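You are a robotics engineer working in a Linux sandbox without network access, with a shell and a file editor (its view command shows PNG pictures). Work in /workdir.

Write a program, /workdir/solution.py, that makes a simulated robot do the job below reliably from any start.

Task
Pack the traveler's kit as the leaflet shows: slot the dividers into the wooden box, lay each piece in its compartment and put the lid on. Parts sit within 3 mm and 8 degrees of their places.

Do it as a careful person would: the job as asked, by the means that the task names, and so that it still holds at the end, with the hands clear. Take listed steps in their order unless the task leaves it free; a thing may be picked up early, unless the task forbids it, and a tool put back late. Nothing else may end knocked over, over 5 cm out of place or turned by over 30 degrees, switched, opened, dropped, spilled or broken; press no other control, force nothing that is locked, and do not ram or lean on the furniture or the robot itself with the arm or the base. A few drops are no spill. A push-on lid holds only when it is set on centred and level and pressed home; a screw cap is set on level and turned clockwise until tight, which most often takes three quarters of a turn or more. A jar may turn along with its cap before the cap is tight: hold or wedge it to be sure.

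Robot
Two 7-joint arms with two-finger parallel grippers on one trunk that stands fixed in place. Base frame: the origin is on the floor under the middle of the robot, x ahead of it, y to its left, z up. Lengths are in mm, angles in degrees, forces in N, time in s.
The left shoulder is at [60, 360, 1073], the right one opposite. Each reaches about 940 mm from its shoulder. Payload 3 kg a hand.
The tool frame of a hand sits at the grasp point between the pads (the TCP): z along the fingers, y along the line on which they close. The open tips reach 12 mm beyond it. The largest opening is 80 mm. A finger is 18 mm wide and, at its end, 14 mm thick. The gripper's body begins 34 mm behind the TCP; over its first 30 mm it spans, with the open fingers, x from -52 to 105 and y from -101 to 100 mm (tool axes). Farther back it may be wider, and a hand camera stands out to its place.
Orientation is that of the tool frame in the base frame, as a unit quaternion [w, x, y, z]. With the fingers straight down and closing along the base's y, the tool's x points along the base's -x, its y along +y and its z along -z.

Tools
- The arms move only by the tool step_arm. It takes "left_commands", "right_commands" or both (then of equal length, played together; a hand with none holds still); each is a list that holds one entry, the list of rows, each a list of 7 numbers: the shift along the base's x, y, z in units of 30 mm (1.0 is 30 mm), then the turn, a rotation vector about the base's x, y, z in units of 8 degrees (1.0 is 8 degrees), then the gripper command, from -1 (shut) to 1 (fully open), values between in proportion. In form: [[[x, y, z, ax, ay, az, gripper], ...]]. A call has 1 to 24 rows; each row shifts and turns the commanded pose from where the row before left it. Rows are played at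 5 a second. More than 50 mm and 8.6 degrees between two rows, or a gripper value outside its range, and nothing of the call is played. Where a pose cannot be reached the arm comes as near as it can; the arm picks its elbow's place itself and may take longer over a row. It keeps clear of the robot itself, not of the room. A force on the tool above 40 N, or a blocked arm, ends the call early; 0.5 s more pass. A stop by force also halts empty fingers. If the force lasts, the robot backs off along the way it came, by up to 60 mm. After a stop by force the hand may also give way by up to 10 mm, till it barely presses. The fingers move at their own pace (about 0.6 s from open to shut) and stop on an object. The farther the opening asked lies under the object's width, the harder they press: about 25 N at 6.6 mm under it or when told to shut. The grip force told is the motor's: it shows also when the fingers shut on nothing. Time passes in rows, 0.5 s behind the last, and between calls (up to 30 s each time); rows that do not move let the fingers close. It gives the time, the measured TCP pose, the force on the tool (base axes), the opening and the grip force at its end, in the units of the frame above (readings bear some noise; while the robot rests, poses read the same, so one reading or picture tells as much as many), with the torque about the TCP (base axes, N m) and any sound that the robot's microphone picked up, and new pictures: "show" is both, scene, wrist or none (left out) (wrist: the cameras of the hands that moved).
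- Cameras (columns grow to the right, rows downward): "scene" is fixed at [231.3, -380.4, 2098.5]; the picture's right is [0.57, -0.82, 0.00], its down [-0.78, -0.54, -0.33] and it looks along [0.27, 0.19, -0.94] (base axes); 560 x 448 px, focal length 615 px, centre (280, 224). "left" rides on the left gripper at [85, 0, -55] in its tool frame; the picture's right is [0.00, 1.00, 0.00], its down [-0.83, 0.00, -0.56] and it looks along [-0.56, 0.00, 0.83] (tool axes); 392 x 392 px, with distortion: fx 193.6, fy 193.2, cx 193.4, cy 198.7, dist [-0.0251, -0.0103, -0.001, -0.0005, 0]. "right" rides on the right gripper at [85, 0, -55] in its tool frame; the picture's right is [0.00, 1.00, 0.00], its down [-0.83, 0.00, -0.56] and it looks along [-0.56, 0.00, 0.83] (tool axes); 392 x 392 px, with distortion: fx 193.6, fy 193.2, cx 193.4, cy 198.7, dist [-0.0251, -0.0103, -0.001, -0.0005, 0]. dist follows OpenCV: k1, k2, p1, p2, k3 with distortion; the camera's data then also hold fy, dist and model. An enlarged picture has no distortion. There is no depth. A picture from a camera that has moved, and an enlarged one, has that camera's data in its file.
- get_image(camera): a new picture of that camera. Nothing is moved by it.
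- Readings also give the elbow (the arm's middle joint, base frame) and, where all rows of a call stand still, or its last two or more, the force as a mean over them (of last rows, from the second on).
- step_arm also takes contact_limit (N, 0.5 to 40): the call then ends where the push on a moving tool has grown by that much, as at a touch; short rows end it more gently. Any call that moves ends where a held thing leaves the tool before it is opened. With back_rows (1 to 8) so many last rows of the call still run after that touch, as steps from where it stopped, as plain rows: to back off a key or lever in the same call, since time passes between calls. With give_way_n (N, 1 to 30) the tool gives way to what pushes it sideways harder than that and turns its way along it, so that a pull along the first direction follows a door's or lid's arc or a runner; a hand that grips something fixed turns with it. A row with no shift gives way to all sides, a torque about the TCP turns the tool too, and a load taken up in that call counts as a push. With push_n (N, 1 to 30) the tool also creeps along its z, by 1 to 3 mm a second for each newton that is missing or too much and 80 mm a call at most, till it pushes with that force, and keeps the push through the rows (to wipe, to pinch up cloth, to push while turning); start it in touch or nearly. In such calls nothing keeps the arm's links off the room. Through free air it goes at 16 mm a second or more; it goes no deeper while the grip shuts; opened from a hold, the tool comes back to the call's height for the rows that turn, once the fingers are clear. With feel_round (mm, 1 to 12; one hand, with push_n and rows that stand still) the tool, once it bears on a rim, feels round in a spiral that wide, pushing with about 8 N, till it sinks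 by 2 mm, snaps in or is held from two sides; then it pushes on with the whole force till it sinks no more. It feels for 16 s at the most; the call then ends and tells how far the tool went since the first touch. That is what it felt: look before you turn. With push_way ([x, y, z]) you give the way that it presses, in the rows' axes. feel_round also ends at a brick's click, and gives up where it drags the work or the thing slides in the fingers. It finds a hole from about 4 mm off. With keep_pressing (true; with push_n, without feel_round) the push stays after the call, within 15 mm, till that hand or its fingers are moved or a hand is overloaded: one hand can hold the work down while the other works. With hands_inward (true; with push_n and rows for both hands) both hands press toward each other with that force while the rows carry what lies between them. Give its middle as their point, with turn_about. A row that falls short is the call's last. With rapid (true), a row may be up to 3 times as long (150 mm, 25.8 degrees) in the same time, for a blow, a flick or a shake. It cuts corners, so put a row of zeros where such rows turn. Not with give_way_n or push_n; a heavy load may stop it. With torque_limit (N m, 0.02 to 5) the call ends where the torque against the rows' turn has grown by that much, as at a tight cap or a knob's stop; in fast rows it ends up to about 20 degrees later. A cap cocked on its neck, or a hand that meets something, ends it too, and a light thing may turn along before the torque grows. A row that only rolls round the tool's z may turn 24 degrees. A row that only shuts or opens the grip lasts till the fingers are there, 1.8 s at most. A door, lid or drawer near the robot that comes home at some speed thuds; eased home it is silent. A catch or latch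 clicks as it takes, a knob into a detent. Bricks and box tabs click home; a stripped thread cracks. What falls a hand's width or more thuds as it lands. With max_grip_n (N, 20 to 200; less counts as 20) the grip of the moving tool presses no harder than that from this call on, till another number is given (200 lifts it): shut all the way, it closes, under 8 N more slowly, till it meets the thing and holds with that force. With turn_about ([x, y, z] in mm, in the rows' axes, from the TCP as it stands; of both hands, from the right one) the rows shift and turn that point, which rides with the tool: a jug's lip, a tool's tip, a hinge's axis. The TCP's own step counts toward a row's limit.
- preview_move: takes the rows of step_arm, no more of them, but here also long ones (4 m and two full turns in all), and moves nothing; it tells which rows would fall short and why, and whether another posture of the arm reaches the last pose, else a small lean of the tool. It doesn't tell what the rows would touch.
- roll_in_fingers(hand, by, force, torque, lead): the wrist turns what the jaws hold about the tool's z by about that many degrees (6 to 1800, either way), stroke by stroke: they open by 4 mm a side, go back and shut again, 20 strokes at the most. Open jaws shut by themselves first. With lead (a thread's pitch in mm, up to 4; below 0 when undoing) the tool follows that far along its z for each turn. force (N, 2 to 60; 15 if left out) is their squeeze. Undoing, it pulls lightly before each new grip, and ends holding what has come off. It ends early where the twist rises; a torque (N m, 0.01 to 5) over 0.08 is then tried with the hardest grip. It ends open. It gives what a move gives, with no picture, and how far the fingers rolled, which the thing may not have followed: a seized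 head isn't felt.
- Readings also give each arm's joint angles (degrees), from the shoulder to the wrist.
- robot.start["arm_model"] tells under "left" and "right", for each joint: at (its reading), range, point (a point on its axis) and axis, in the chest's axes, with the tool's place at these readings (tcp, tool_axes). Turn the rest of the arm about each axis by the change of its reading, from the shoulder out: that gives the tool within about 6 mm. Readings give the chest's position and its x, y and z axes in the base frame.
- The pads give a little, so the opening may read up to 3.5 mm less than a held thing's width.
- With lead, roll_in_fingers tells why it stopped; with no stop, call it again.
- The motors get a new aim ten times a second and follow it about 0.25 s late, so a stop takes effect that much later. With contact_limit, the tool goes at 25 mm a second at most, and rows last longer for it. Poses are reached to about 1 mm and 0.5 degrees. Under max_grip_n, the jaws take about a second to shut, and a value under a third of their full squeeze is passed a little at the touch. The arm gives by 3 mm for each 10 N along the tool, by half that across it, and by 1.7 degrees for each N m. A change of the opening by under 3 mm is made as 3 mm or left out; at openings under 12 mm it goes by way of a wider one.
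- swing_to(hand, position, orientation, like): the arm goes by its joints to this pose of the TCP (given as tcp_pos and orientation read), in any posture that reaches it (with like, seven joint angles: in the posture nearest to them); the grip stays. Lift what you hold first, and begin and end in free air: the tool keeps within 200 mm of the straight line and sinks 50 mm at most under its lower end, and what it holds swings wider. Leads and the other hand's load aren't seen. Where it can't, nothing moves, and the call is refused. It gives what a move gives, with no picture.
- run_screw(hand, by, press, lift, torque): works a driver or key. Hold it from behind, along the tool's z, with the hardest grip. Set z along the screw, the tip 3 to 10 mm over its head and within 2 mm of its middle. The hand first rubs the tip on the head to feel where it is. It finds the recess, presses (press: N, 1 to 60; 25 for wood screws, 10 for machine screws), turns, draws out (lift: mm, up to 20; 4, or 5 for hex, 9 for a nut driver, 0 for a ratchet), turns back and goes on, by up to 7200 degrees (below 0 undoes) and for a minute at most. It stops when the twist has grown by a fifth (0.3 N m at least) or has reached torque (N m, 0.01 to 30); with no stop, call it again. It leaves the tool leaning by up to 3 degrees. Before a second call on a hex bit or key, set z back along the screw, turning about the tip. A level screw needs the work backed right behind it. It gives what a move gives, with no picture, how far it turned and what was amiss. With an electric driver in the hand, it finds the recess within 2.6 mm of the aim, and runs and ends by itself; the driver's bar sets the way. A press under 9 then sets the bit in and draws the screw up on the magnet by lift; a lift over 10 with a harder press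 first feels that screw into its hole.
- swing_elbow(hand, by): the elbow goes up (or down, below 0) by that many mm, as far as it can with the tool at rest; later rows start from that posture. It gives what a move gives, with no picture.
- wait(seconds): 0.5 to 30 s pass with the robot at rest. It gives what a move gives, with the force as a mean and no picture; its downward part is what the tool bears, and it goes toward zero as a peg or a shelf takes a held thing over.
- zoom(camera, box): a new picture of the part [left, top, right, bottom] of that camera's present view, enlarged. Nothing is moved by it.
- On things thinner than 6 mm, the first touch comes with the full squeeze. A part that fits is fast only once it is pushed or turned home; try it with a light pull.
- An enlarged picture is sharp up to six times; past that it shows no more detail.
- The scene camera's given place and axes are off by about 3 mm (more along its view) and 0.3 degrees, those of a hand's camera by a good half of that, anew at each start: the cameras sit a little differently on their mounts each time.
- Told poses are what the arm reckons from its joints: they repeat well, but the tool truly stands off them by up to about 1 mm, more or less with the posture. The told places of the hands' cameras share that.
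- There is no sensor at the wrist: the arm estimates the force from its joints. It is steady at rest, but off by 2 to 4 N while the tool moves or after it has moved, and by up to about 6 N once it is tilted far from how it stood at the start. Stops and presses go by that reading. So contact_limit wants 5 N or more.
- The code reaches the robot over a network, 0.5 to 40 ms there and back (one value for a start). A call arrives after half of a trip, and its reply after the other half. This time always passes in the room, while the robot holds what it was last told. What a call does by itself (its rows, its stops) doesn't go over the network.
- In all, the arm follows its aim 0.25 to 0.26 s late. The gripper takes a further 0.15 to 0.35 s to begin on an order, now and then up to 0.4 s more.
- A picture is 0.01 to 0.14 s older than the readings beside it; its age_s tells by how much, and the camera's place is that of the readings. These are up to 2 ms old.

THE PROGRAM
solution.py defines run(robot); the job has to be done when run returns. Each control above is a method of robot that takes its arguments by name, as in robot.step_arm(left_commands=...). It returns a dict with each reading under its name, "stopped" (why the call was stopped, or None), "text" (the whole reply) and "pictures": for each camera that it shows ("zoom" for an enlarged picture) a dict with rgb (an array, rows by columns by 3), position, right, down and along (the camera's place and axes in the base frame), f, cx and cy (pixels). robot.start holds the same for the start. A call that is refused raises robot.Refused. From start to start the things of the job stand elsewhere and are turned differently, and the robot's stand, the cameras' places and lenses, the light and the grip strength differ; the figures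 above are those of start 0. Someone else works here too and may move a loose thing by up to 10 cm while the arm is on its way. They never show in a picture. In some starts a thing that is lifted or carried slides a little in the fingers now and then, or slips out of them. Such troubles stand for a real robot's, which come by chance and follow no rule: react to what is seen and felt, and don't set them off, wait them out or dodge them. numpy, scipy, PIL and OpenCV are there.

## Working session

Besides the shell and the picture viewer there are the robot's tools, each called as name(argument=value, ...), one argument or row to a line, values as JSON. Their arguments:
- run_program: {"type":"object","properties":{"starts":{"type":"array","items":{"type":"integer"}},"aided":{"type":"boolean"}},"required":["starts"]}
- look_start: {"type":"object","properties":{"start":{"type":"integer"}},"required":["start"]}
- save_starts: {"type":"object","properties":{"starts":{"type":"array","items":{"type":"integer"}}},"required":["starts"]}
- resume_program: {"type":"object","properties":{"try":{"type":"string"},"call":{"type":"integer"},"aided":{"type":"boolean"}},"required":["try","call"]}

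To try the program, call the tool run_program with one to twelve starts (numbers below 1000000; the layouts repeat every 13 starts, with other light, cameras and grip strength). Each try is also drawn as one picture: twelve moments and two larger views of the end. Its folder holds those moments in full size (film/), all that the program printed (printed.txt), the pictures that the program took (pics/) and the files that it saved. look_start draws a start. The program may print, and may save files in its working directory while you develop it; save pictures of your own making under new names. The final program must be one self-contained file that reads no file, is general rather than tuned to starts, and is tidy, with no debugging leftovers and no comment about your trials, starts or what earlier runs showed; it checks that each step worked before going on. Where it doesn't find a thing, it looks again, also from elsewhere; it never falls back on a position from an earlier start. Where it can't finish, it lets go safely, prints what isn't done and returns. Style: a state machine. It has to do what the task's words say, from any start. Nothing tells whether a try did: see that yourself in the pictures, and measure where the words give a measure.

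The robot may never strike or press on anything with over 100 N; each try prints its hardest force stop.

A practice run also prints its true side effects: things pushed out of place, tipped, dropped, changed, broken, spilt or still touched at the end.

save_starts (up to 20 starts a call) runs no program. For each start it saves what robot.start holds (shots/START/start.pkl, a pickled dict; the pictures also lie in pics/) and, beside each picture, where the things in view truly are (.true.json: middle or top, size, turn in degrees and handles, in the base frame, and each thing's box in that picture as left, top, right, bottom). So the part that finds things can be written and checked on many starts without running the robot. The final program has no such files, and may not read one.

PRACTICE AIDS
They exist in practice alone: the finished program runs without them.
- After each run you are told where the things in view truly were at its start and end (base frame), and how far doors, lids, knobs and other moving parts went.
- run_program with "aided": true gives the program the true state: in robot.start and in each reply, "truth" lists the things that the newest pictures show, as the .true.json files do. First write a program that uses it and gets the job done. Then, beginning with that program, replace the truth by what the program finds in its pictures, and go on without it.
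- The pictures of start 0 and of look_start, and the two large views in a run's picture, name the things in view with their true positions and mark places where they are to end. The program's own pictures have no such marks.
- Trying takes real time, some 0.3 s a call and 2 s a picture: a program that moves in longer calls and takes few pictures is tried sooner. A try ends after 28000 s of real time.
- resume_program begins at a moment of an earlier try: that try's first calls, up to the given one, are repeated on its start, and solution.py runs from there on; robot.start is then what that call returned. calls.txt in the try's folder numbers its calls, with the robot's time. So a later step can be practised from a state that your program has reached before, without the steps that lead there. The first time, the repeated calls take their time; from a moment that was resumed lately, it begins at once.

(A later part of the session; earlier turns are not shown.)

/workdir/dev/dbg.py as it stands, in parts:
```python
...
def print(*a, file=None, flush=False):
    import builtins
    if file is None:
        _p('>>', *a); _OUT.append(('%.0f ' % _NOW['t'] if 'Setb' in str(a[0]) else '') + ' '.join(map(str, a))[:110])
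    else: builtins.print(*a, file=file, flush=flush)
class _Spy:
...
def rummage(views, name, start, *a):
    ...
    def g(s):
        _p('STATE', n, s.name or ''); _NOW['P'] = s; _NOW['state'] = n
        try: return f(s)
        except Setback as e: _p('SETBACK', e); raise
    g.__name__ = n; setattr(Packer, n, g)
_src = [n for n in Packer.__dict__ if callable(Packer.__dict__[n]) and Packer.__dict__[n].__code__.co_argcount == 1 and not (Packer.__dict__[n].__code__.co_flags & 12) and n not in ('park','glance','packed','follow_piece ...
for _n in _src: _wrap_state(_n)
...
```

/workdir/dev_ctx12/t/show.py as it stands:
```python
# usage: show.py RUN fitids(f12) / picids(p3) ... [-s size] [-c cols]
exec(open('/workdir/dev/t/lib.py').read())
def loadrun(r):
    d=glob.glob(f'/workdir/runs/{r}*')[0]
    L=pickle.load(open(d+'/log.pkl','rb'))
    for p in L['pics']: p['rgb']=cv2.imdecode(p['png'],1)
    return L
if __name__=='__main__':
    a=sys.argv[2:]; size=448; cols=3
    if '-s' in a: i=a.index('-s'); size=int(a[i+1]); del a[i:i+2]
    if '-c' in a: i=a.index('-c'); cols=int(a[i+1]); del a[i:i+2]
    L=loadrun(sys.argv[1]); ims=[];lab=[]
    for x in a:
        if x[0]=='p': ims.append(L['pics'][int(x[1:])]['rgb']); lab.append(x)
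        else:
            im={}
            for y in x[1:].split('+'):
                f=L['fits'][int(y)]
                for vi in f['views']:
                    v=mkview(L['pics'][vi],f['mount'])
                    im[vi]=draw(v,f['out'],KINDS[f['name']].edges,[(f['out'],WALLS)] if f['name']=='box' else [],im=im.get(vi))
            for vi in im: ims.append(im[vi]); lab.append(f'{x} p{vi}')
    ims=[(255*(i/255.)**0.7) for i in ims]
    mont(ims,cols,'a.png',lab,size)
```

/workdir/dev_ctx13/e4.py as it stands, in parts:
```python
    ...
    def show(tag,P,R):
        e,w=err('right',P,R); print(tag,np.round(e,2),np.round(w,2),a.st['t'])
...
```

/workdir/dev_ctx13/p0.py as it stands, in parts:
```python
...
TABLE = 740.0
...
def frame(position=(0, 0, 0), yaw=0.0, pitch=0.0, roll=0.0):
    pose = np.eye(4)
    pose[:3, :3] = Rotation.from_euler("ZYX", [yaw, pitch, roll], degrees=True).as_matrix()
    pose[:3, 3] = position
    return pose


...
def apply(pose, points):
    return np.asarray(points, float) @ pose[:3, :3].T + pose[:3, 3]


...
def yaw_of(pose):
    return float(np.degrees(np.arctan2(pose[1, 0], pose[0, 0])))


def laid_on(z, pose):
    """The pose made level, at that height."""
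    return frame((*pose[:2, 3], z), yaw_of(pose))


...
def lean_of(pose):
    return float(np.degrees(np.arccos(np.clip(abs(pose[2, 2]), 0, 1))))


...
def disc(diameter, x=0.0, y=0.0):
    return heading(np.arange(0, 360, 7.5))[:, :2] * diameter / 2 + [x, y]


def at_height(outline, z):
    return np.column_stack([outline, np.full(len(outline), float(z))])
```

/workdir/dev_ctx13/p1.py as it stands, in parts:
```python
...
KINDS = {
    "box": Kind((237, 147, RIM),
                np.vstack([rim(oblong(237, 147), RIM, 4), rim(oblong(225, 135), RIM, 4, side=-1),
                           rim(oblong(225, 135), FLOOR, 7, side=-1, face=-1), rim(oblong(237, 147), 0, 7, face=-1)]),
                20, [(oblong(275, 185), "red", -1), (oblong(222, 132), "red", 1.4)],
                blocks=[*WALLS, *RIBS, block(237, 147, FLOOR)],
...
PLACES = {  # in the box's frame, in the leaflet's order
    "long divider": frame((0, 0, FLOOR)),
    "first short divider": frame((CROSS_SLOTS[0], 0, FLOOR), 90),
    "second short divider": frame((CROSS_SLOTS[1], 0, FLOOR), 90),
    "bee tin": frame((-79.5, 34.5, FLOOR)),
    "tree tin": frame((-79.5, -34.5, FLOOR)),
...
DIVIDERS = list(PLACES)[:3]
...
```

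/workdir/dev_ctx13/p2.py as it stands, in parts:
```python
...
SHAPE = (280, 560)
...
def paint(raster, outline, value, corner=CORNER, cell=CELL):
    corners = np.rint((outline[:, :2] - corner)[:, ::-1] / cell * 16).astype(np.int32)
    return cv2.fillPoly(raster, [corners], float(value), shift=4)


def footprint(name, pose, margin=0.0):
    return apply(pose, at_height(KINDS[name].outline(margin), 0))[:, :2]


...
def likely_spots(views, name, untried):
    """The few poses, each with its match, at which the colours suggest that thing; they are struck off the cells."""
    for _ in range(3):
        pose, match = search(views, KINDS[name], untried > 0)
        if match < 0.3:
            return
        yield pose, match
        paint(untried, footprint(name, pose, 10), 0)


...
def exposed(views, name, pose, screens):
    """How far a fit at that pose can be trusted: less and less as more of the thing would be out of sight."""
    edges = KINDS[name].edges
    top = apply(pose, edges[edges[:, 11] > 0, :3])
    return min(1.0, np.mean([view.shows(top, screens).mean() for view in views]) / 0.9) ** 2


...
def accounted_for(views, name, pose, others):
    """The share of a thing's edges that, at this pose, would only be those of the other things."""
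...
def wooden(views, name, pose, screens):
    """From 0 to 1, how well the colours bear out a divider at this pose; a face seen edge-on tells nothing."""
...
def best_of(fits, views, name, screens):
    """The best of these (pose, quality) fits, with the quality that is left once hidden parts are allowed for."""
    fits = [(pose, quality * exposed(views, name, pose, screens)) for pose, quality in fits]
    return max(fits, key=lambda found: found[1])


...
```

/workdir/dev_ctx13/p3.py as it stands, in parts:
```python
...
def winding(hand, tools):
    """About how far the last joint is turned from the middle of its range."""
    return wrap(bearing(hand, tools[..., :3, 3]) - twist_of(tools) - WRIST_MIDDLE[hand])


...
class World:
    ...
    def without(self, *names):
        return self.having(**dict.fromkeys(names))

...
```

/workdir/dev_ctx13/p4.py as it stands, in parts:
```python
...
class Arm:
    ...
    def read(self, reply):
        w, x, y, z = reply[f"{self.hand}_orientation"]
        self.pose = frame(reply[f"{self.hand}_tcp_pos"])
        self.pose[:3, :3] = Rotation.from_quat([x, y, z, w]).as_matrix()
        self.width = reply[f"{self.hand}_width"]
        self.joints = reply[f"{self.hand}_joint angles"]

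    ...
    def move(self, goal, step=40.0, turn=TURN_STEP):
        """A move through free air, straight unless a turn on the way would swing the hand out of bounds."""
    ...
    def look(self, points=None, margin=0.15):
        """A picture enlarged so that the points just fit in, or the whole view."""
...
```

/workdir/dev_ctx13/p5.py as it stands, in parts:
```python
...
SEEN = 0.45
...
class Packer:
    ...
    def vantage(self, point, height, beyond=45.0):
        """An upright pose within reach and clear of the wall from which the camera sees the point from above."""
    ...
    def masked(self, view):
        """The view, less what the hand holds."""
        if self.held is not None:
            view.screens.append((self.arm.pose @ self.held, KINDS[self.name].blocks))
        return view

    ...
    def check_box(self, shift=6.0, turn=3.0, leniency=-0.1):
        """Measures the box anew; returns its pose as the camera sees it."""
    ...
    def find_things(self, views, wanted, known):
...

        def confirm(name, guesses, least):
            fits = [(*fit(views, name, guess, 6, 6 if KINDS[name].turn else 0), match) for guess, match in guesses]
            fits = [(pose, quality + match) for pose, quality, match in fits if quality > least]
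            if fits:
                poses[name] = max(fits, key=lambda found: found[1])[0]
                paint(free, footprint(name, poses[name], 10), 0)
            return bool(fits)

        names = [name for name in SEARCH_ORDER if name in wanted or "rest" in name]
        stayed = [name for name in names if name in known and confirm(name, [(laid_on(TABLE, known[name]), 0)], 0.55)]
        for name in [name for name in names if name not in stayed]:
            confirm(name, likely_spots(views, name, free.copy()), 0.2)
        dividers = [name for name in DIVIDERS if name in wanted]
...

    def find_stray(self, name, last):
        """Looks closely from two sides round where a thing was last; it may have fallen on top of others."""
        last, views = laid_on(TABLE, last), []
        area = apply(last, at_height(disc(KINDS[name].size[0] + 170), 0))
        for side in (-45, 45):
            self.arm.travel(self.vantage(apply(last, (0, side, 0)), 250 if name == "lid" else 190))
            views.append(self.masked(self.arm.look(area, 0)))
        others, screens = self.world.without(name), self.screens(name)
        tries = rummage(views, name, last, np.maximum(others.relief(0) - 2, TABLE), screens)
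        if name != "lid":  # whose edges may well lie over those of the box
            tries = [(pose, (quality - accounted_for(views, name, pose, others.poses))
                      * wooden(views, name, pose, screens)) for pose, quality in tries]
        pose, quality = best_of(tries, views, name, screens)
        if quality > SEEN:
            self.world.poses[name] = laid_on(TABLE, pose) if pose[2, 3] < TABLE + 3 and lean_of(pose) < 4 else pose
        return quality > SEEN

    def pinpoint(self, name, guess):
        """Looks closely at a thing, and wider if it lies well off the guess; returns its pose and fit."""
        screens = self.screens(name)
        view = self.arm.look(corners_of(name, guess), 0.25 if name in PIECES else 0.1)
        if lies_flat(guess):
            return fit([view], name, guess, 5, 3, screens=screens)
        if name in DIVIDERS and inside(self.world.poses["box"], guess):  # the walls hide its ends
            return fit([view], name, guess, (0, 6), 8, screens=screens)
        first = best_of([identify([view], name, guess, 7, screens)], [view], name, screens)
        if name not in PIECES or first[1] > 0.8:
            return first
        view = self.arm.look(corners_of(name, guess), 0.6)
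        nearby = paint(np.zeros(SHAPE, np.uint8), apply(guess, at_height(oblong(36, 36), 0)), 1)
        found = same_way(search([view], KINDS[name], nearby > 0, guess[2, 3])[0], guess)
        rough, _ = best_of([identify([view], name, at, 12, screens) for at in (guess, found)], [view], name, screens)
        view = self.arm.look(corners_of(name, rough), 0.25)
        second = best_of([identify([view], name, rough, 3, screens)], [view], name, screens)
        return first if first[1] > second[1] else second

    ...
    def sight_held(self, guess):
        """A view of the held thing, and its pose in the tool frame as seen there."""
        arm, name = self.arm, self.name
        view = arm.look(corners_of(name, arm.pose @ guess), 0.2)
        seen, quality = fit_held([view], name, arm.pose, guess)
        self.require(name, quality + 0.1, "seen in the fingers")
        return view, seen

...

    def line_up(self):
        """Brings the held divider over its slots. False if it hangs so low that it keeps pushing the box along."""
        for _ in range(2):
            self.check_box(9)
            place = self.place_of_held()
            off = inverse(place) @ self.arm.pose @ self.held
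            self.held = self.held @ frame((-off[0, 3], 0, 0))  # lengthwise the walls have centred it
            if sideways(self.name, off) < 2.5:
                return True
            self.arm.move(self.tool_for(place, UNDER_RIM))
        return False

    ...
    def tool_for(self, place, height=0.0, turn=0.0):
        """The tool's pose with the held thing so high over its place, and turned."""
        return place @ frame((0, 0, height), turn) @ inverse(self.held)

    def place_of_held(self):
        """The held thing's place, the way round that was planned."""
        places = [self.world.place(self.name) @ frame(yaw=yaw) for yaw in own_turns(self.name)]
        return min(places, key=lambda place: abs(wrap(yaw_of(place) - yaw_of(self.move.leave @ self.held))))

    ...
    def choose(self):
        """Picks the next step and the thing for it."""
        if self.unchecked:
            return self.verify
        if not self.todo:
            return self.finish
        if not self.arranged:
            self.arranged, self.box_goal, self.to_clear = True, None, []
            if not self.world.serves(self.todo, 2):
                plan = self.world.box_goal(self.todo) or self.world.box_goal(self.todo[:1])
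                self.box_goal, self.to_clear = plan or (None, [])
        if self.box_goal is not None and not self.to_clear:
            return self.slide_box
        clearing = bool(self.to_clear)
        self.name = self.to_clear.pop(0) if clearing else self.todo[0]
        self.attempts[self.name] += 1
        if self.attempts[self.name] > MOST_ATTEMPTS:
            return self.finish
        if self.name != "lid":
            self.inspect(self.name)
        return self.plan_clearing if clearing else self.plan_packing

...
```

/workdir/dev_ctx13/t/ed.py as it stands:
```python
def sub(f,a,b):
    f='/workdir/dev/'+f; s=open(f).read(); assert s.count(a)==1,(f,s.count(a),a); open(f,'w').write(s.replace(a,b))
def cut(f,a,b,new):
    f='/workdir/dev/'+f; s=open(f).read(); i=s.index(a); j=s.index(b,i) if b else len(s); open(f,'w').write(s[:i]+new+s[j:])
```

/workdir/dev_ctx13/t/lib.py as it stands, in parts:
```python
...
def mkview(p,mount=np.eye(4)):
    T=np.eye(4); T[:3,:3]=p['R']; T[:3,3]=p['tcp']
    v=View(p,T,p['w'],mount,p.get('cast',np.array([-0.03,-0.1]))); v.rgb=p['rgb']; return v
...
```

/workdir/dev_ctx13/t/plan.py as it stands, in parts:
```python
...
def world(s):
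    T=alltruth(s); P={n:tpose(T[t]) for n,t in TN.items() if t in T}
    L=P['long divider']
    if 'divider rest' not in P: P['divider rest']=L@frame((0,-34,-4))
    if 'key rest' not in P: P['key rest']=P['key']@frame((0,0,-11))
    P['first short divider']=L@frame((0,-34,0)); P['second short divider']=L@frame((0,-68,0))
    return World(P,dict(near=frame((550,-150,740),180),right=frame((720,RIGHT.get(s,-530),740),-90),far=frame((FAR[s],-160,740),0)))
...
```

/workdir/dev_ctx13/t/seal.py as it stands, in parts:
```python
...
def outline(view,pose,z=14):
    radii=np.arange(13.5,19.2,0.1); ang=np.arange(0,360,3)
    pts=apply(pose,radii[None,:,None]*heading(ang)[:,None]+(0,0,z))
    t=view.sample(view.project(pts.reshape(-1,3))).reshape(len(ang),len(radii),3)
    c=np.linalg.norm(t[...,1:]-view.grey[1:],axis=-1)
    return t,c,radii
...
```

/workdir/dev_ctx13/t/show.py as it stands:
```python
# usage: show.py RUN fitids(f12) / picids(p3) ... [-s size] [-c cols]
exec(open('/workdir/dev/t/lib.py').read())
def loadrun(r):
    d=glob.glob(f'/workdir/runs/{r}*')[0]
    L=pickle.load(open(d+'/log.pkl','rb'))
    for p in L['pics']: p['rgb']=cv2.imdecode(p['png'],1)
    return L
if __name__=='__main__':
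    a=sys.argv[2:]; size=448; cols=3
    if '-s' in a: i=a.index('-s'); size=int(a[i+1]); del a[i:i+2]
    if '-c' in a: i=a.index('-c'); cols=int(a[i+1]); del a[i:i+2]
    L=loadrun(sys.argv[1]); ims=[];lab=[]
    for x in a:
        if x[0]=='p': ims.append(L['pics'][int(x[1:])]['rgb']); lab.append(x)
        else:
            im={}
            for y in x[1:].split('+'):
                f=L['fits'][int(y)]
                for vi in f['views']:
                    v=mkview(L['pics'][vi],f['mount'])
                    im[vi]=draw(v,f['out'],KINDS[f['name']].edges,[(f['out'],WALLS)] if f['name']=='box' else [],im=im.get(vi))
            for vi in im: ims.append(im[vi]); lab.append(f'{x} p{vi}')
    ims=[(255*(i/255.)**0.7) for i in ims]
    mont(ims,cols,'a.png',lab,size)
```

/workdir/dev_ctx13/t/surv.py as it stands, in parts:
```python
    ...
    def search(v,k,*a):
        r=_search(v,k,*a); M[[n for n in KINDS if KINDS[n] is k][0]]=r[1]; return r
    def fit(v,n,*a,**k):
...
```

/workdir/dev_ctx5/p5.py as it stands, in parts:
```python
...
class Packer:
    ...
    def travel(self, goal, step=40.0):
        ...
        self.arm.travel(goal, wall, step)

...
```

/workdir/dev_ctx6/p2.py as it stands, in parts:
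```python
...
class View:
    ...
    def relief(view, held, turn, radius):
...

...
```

```bash
cd /workdir; cat dev/t/lib.py | head -40; cat dev/t/surv.py; cat > dev/t/k213.py <<'E'
exec(open('/workdir/dev/t/show.py').read().split("\nif __name__")[0])
L=loadrun('061_start213')
f=L['rum'][0]; vs=[mkview(L['pics'][v],f['mount']) for v in f['views']]
place=f['poses']['box']@PLACES['long divider']; print('box',f['poses']['box'][:3,3],'start',f['start'][:3,3])
for a in((2,1),(4,2),(9,10,4,(4,0))):
    p,q=fit(vs,'long divider',place,*a,screens=f['screens']); print(a,p[:3,3].round(1),round(lean_of(p),1),round(q,2))
others={n:p for n,p in f['poses'].items() if n!='long divider'}
tries=rummage(vs,'long divider',f['start'],f['ground'].astype(np.float32),f['screens'])+[fit(vs,'long divider',place,2,1,screens=f['screens'])]
R=[(p,q,accounted_for(vs,'long divider',p,others),wooden(vs,'long divider',p,f['screens']),exposed(vs,'long divider',p,f['screens'])) for p,q in tries]
for p,q,a,w,e in sorted(R,key=lambda r:-(r[1]-r[2])*r[3]*r[4])[:6]+R[-1:]: print(p[:3,3].round(1),round(yaw_of(p),1),round(lean_of(p),1),np.round([q,a,w,e],2))
for ids,true in(([80,81,82],frame((572,-68,740),-80)),([175,176,177],frame((552,-70,740),-79))):
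    m=[g for g in L['fits'] if g['views']==ids][0]['mount']; vs=[mkview(L['pics'][v],m) for v in ids]
    print(fit(vs,'key rest',true,6,6)[1], search(vs,KINDS['key rest'],paint(np.zeros(SHAPE,np.uint8),disc(12,*true[:2,3]),1)>0)[1], search(vs,KINDS['key rest'],np.ones(SHAPE,bool))[1])
E
OMP_NUM_THREADS=1 python3 dev/t/k213.py; python3 dev/t/show.py 061_start213 f45 p80 p81 -s 420 -c 4
```

```text
import sys,pickle,glob,time; sys.path.insert(0,'/workdir/dev')
exec(''.join(open(f).read() for f in sorted(glob.glob('/workdir/dev/p[0-9].py'))))
_wi=World.__init__
def _wi2(s,poses,borders): _wi(s,poses,borders); s.borders=borders
World.__init__=_wi2
from layouts import truth
from mont import mont
def mkview(p,mount=np.eye(4)):
    T=np.eye(4); T[:3,:3]=p['R']; T[:3,3]=p['tcp']
    v=View(p,T,p['w'],mount,p.get('cast',np.array([-0.03,-0.1]))); v.rgb=p['rgb']; return v
def draw(v,pose,edges,screens=(),sc=2,im=None,col=(0,255,0)):
    if im is None: im=cv2.resize(v.rgb,None,fx=sc,fy=sc,interpolation=cv2.INTER_CUBIC)
    P=apply(pose,edges[:,:3]); k=facing(edges,apply(inverse(pose),v.camera()[:3,3]))
    k&=v.shows(P,screens)
    for u in v.project(P[k]): cv2.circle(im,tuple(np.rint(((u+.5)*sc-.5)*16).astype(int).tolist()),16,col,-1,cv2.LINE_AA,4)
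    return im

TN={'box':'keepsake box','lid':'keepsake box lid','divider rest':'divider rest','key rest':'key rest','long divider':'long divider','bee tin':'bee seal tin','tree tin':'tree seal tin','teal tape':'teal washi tape','stamp box':'postage stamp box','pink tickets':'pink ticket bundle','manila tags':'manila tag bundle','red tape':'red washi tape','key':'little brass key'}
def alltruth(s):
    T={}
    for k in (s%13,s%13+13):
        if k<20: T.update(truth(k))
    o=glob.glob(f'/workdir/runs/008_start{s%13}/out.pkl')
    if o:
        for p in pickle.load(open(o[0],'rb'))['survey']:
            for t in p['truth']:
                if 'short' not in t['name'] and 'size' in t: T.setdefault(t['name'],t)
    return T
def tpose(t): return frame([*t['centre'][:2],t['foot_top_z'][0]],t['yaw'])
exec(open('/workdir/dev/t/lib.py').read())
import multiprocessing as mp
S=pickle.load(open('/workdir/dev/t/surveys.pkl','rb'))
_search,_fit=search,fit
def job(a):
    global search,fit
    s,gain=a; D=S[s]; cast=np.zeros(2); vs=[]
    for p in D['pics'][:3]:
        p=dict(p,cast=cast,rgb=np.clip(cv2.imdecode(p['png'],1)*np.array(gain),0,255).astype(np.uint8)); vs.append(mkview(p,D['mount']))
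    P=Packer.__new__(Packer); P.right=type('a',(),{'cast':cast})(); P.todo=list(PLACES); P.name=None; P.find_borders(vs)
    T=alltruth(s); M={}; Q={}
    def search(v,k,*a):
        r=_search(v,k,*a); M[[n for n in KINDS if KINDS[n] is k][0]]=r[1]; return r
    def fit(v,n,*a,**k):
        r=_fit(v,n,*a,**k); Q[n]=max(r[1],Q.get(n,0)) if n in DIVIDERS else r[1]; return r
    P.set_box(P.find_box(vs,tpose(T['keepsake box']))); P.find_things(vs,list(PLACES),{})
    bad=[n for n in PLACES if n not in P.world.poses]+[n for n,p in P.world.poses.items() if TN.get(n) in T and np.linalg.norm(p[:2,3]-T[TN[n]]['centre'][:2])>7]
    B=P.world.borders
    return s,gain,bad,M,Q,[B['near'][0,3],B['right'][1,3],B['far'][0,3],yaw_of(B['far'])]
if __name__=='__main__':
    gains=eval(sys.argv[2]) if len(sys.argv)>2 else [(1,1,1)]
    with mp.Pool(2) as P: R=P.map(job,[(s,g) for s in (eval(sys.argv[1]) or S) for g in gains])
    for r in R:
        if r[2]: print(r[:3])
    for i,t in (3,'match'),(4,'quality'):
        print(t,' '.join(f"{n[:6]}:{min((r[i][n],r[0]) for r in R if n in r[i])[0]:.2f}@{min((r[i][n],r[0]) for r in R if n in r[i])[1]}" for n in KINDS if any(n in r[i] for r in R)))
    for k in range(13):
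        b=np.array([r[5] for r in R if r[0]%13==k])
        if len(b) and np.ptp(b,axis=0).max()>6: print('borders',k,b.min(0),b.max(0))
box [ 749.63877378 -151.05774011  740.        ] start [ 750.62943063 -150.51338263  740.        ]
(2, 1) [ 750.4 -151.4  745. ] 0.0 0.59
(4, 2) [ 750.4 -151.5  745. ] 0.0 0.59
(9, 10, 4, (4, 0)) [ 751.1 -142.5  743.6] 0.2 0.56
[ 750.4 -142.7  739.1] -93.1 5.2 [0.65 0.01 1.   1.  ]
[ 749.9 -140.4  749.1] -91.7 3.3 [0.64 0.01 1.   1.  ]
[ 745.3 -153.4  764. ] -93.2 2.1 [0.61 0.02 1.   1.  ]
[ 750.4 -151.4  745. ] -92.4 0.0 [0.59 0.   1.   1.  ]
[ 750.6 -151.4  744. ] -92.4 0.1 [0.58 0.   1.   1.  ]
[ 750.4 -157.6  743.7] -92.4 0.1 [0.57 0.01 1.   1.  ]
[ 750.4 -151.4  745. ] -92.4 0.0 [0.59 0.   1.   1.  ]
0.7949438202247191 0.4492827355861664 0.7137095928192139
0.7191011235955056 0.3789752721786499 0.6769039630889893
```

View /workdir/view/a.png

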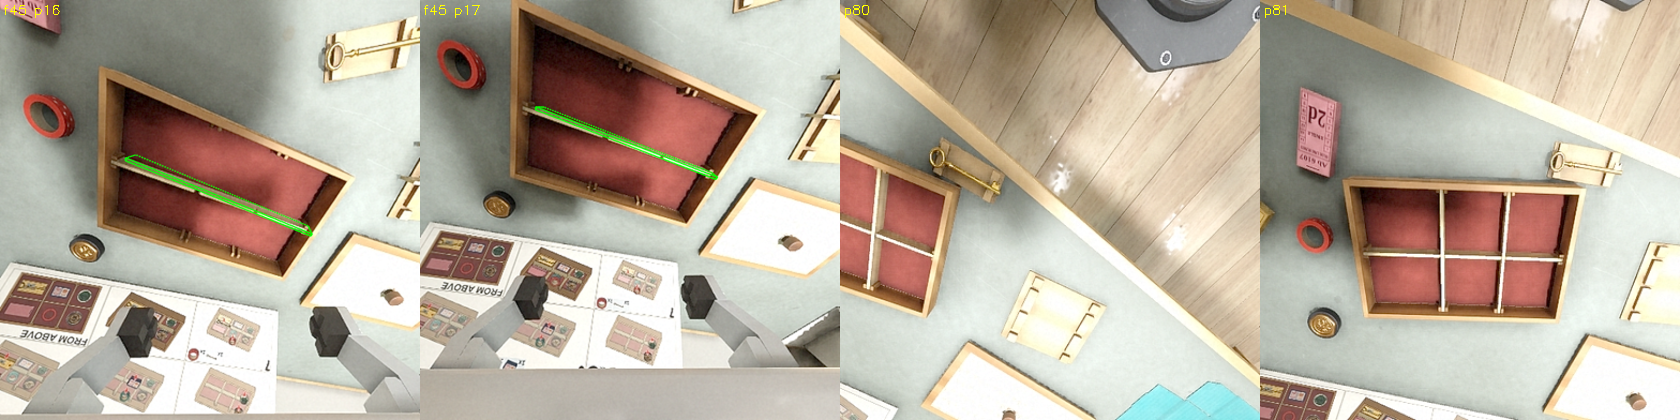

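```bash
cd /workdir; cat dev/inj2.py; cat > /tmp/e.py <<'E'
exec(open('/workdir/dev/t/ed.py').read())
cut('p5.py','    def find_stray(self, name, last):','    def pinpoint(','''    def find_stray(self, name, last):
        """Looks closely from two sides round where a thing was last; it may have fallen on top of others."""
        last = laid_on(TABLE, last)
        area = apply(last, at_height(disc(KINDS[name].size[0] + 170), 0))
        pose, quality = self.sight_stray(name, last, area, 45, 45)
        if name in DIVIDERS and quality > SEEN - 0.1:  # so thin a thing's height takes a sharper, more slanting look
            area = apply(laid_on(pose[2, 3] + 11, pose), at_height(KINDS[name].outline(25), 0))
            closer = self.sight_stray(name, laid_on(TABLE, pose), area, 80, 0)
            pose, quality = closer if closer[1] > SEEN else (pose, quality)
        if quality > SEEN:
            self.world.poses[name] = laid_on(TABLE, pose) if pose[2, 3] < TABLE + 3 and lean_of(pose) < 4 else pose
        return quality > SEEN

    def sight_stray(self, name, last, area, aside, beyond):
        """The likeliest pose of a fallen thing, and its fit, in pictures of the area from either side."""
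        views, others, screens = [], self.world.without(name), self.screens(name)
        for side in (-aside, aside):
            self.arm.travel(self.vantage(apply(last, (0, side, 0)), 250 if name == "lid" else 190, beyond))
            views.append(self.masked(self.arm.look(area, 0)))
        tries = rummage(views, name, last, np.maximum(others.relief(0) - 2, TABLE), screens)
        if name != "lid":  # whose edges may well lie over those of the box
            tries = [(pose, (quality - accounted_for(views, name, pose, others.poses))
                      * wooden(views, name, pose, screens)) for pose, quality in tries]
        return best_of(tries, views, name, screens)

''')
sub('p5.py','''        def confirm(name, guesses, least):
            fits = [(*fit(views, name, guess, 6, 6 if KINDS[name].turn else 0), match) for guess, match in guesses]
            fits = [(pose, quality + match) for pose, quality, match in fits if quality > least]
            if fits:
                poses[name] = max(fits, key=lambda found: found[1])[0]
                paint(free, footprint(name, poses[name], 10), 0)
            return bool(fits)
''','''        def confirm(name, guesses, least):
            merit = best = 0
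            for count, (guess, match) in enumerate(guesses, 1):
                pose, quality = fit(views, name, guess, 6, 6 if KINDS[name].turn else 0)
                if quality > least and quality + match > merit:
                    poses[name], merit, best = pose, quality + match, quality
                if count >= 3 and best > SEEN:
                    break
            if best:
                paint(free, footprint(name, poses[name], 10), 0)
            return bool(best)
''')
sub('p2.py','''    for _ in range(3):
        pose, match = search(views, KINDS[name], untried > 0)''','''    for _ in range(12):
        pose, match = search(views, KINDS[name], untried > 0)''')
sub('p2.py','"""The few poses, each with its match, at which the colours suggest that thing; they are struck off the cells."""','"""The poses, best first and each with its match, at which the colours suggest that thing."""')
sub('p5.py','''    def line_up(self):''','''    def above_slots(self):
        """Takes the held divider over its place, askew; returns by how much it is turned."""
        skew = (20 if self.name == "long divider" else 26) * np.sign(winding(self.arm.hand, self.move.leave))
        self.arm.travel(self.tool_for(self.place_of_held(), 62, skew) @ frame((-22, 0, 0)), 25)
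        return skew

    def line_up(self):''')
sub('p5.py','''            return self.finish
        place, box = self.place_of_held(), self.world.poses["box"]
''','''            return self.finish
        if self.attempts[self.name] > 2:  # an earlier attempt may have pushed the box
            self.above_slots()
            self.check_box(12, 5)
        place, box = self.place_of_held(), self.world.poses["box"]
''')
sub('p5.py','''        arm, name = self.arm, self.name
        skew = (20 if name == "long divider" else 26) * np.sign(winding(arm.hand, self.move.leave))
        self.arm.travel(self.tool_for(self.place_of_held(), 62, skew) @ frame((-22, 0, 0)), 25)
''','''        arm, name, skew = self.arm, self.name, self.above_slots()
''')
sub('dbg.py',"'box_stands','grasp')","'box_stands','grasp','above_slots')")
E
python3 /tmp/e.py; awk 'length>120' dev/p?.py; cat >> dev/t/k213.py <<'E'
    free=np.uint8(np.ones(SHAPE)); free[:41]=0; paint(free,footprint('box',frame((693,-162,740),-74) if ids[0]==80 else frame((661,-162,740),-79),8),0)
    for p,m in likely_spots(vs,'key rest',free): print('   ',p[:2,3],round(m,2),round(fit(vs,'key rest',p,6,6)[1],2))
E
OMP_NUM_THREADS=1 python3 dev/t/k213.py | tail -26
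```

```text
MOST_SETBACKS = 8
_run0 = _run
def experiment(robot):
    rng = np.random.default_rng(int(abs(robot.start['left_tcp_pos'][0]) * 10 + abs(robot.start['right_tcp_pos'][1]) * 1000))
    for n in DIVIDERS: _INJ.append([n, 'level', int(rng.integers(3, 12))])
    print(str([i[2] for i in _INJ]))
    ch = Packer.choose
    def choose(s):
        if not s.unchecked and s.todo[0] == 'bee tin': print('dividers done'); s.todo = []; return s.finish
        return ch(s)
    Packer.choose = choose
    _run0(robot)
0.7949438202247191 0.4492827355861664 0.7137095928192139
    [ 972. -216.] 0.61 0.4
    [ 764. -112.] 0.52 0.29
    [ 794. -216.] 0.51 0.31
    [752. -68.] 0.5 0.35
    [ 778. -160.] 0.49 0.24
    [572. -70.] 0.45 0.8
    [ 572. -528.] 0.44 0.3
    [ 940. -534.] 0.43 0.13
    [864.  42.] 0.42 0.26
    [ 842. -308.] 0.42 0.25
    [760.  64.] 0.42 0.33
    [ 970. -362.] 0.41 0.44
0.7191011235955056 0.3789752721786499 0.6769039630889893
    [ 974. -216.] 0.64 0.43
    [ 734. -106.] 0.46 0.28
    [ 572. -528.] 0.45 0.31
    [724. -56.] 0.45 0.28
    [ 942. -534.] 0.43 0.16
    [864.  42.] 0.42 0.26
    [760.  64.] 0.42 0.34
    [ 972. -364.] 0.42 0.51
    [752. 216.] 0.4 0.35
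    [ 744. -154.] 0.39 0.27
    [ 726. -536.] 0.37 0.21
    [ 626. -536.] 0.37 0.08
```

```bash
cd /workdir && ls && cat dev/build.sh && wc -l dev/p?.py && diff -r dev_ctx13 dev -x '*.pyc' -x t | head -200
```

```text
dev
dev_ctx10
dev_ctx11
dev_ctx12
dev_ctx13
dev_ctx3
dev_ctx4
dev_ctx5
dev_ctx6
dev_ctx7
dev_ctx8
dev_ctx9
final_v1.py.txt
final_v2.py.txt
pics
runs
shots
solution.py
start0
view
#!/bin/bash
# usage: build.sh [final | dbg [experiment.py]]
cd /workdir/dev
if [ "$1" = final ]; then cat p[0-9].py > ../solution.py; else cat p[0-9].py dbg.py $2 > ../solution.py; fi
python3 -c "import ast;ast.parse(open('/workdir/solution.py').read())" && wc -l ../solution.py
   106 dev/p0.py
   175 dev/p1.py
   514 dev/p2.py
   528 dev/p3.py
   197 dev/p4.py
   781 dev/p5.py
  2301 total
diff -r -x '*.pyc' -x t dev_ctx13/dbg.py dev/dbg.py
114c114
< _src = [n for n in Packer.__dict__ if callable(Packer.__dict__[n]) and Packer.__dict__[n].__code__.co_argcount == 1 and not (Packer.__dict__[n].__code__.co_flags & 12) and n not in ('park','glance','packed','follow_piece','follow_divider','place_of_held','hover','set_down','line_up','box_stands','grasp') and not n.startswith('_')]
---
> _src = [n for n in Packer.__dict__ if callable(Packer.__dict__[n]) and Packer.__dict__[n].__code__.co_argcount == 1 and not (Packer.__dict__[n].__code__.co_flags & 12) and n not in ('park','glance','packed','follow_piece','follow_divider','place_of_held','hover','set_down','line_up','box_stands','grasp','above_slots') and not n.startswith('_')]
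116c116
< MOST_SETBACKS = 6
---
> MOST_SETBACKS = 10
diff -r -x '*.pyc' -x t dev_ctx13/p2.py dev/p2.py
261,262c261,262
<     """The few poses, each with its match, at which the colours suggest that thing; they are struck off the cells."""
<     for _ in range(3):
---
>     """The poses, best first and each with its match, at which the colours suggest that thing."""
>     for _ in range(12):
diff -r -x '*.pyc' -x t dev_ctx13/p5.py dev/p5.py
169,172c169,176
<             fits = [(*fit(views, name, guess, 6, 6 if KINDS[name].turn else 0), match) for guess, match in guesses]
<             fits = [(pose, quality + match) for pose, quality, match in fits if quality > least]
<             if fits:
<                 poses[name] = max(fits, key=lambda found: found[1])[0]
---
>             merit = best = 0
>             for count, (guess, match) in enumerate(guesses, 1):
>                 pose, quality = fit(views, name, guess, 6, 6 if KINDS[name].turn else 0)
>                 if quality > least and quality + match > merit:
>                     poses[name], merit, best = pose, quality + match, quality
>                 if count >= 3 and best > SEEN:
>                     break
>             if best:
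174c178
<             return bool(fits)
---
>             return bool(best)
189c193
<         last, views = laid_on(TABLE, last), []
---
>         last = laid_on(TABLE, last)
191,192c195,208
<         for side in (-45, 45):
<             self.arm.travel(self.vantage(apply(last, (0, side, 0)), 250 if name == "lid" else 190))
---
>         pose, quality = self.sight_stray(name, last, area, 45, 45)
>         if name in DIVIDERS and quality > SEEN - 0.1:  # so thin a thing's height takes a sharper, more slanting look
>             area = apply(laid_on(pose[2, 3] + 11, pose), at_height(KINDS[name].outline(25), 0))
>             closer = self.sight_stray(name, laid_on(TABLE, pose), area, 80, 0)
>             pose, quality = closer if closer[1] > SEEN else (pose, quality)
>         if quality > SEEN:
>             self.world.poses[name] = laid_on(TABLE, pose) if pose[2, 3] < TABLE + 3 and lean_of(pose) < 4 else pose
>         return quality > SEEN
> 
>     def sight_stray(self, name, last, area, aside, beyond):
>         """The likeliest pose of a fallen thing, and its fit, in pictures of the area from either side."""
>         views, others, screens = [], self.world.without(name), self.screens(name)
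>         for side in (-aside, aside):
>             self.arm.travel(self.vantage(apply(last, (0, side, 0)), 250 if name == "lid" else 190, beyond))
194d209
<         others, screens = self.world.without(name), self.screens(name)
199,202c214
<         pose, quality = best_of(tries, views, name, screens)
<         if quality > SEEN:
<             self.world.poses[name] = laid_on(TABLE, pose) if pose[2, 3] < TABLE + 3 and lean_of(pose) < 4 else pose
<         return quality > SEEN
---
>         return best_of(tries, views, name, screens)
261a274,279
>     def above_slots(self):
>         """Takes the held divider over its place, askew; returns by how much it is turned."""
>         skew = (20 if self.name == "long divider" else 26) * np.sign(winding(self.arm.hand, self.move.leave))
>         self.arm.travel(self.tool_for(self.place_of_held(), 62, skew) @ frame((-22, 0, 0)), 25)
>         return skew
> 
577a596,598
>         if self.attempts[self.name] > 2:  # an earlier attempt may have pushed the box
>             self.above_slots()
>             self.check_box(12, 5)
591,593c612
<         arm, name = self.arm, self.name
<         skew = (20 if name == "long divider" else 26) * np.sign(winding(arm.hand, self.move.leave))
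<         self.arm.travel(self.tool_for(self.place_of_held(), 62, skew) @ frame((-22, 0, 0)), 25)
---
>         arm, name, skew = self.arm, self.name, self.above_slots()
```

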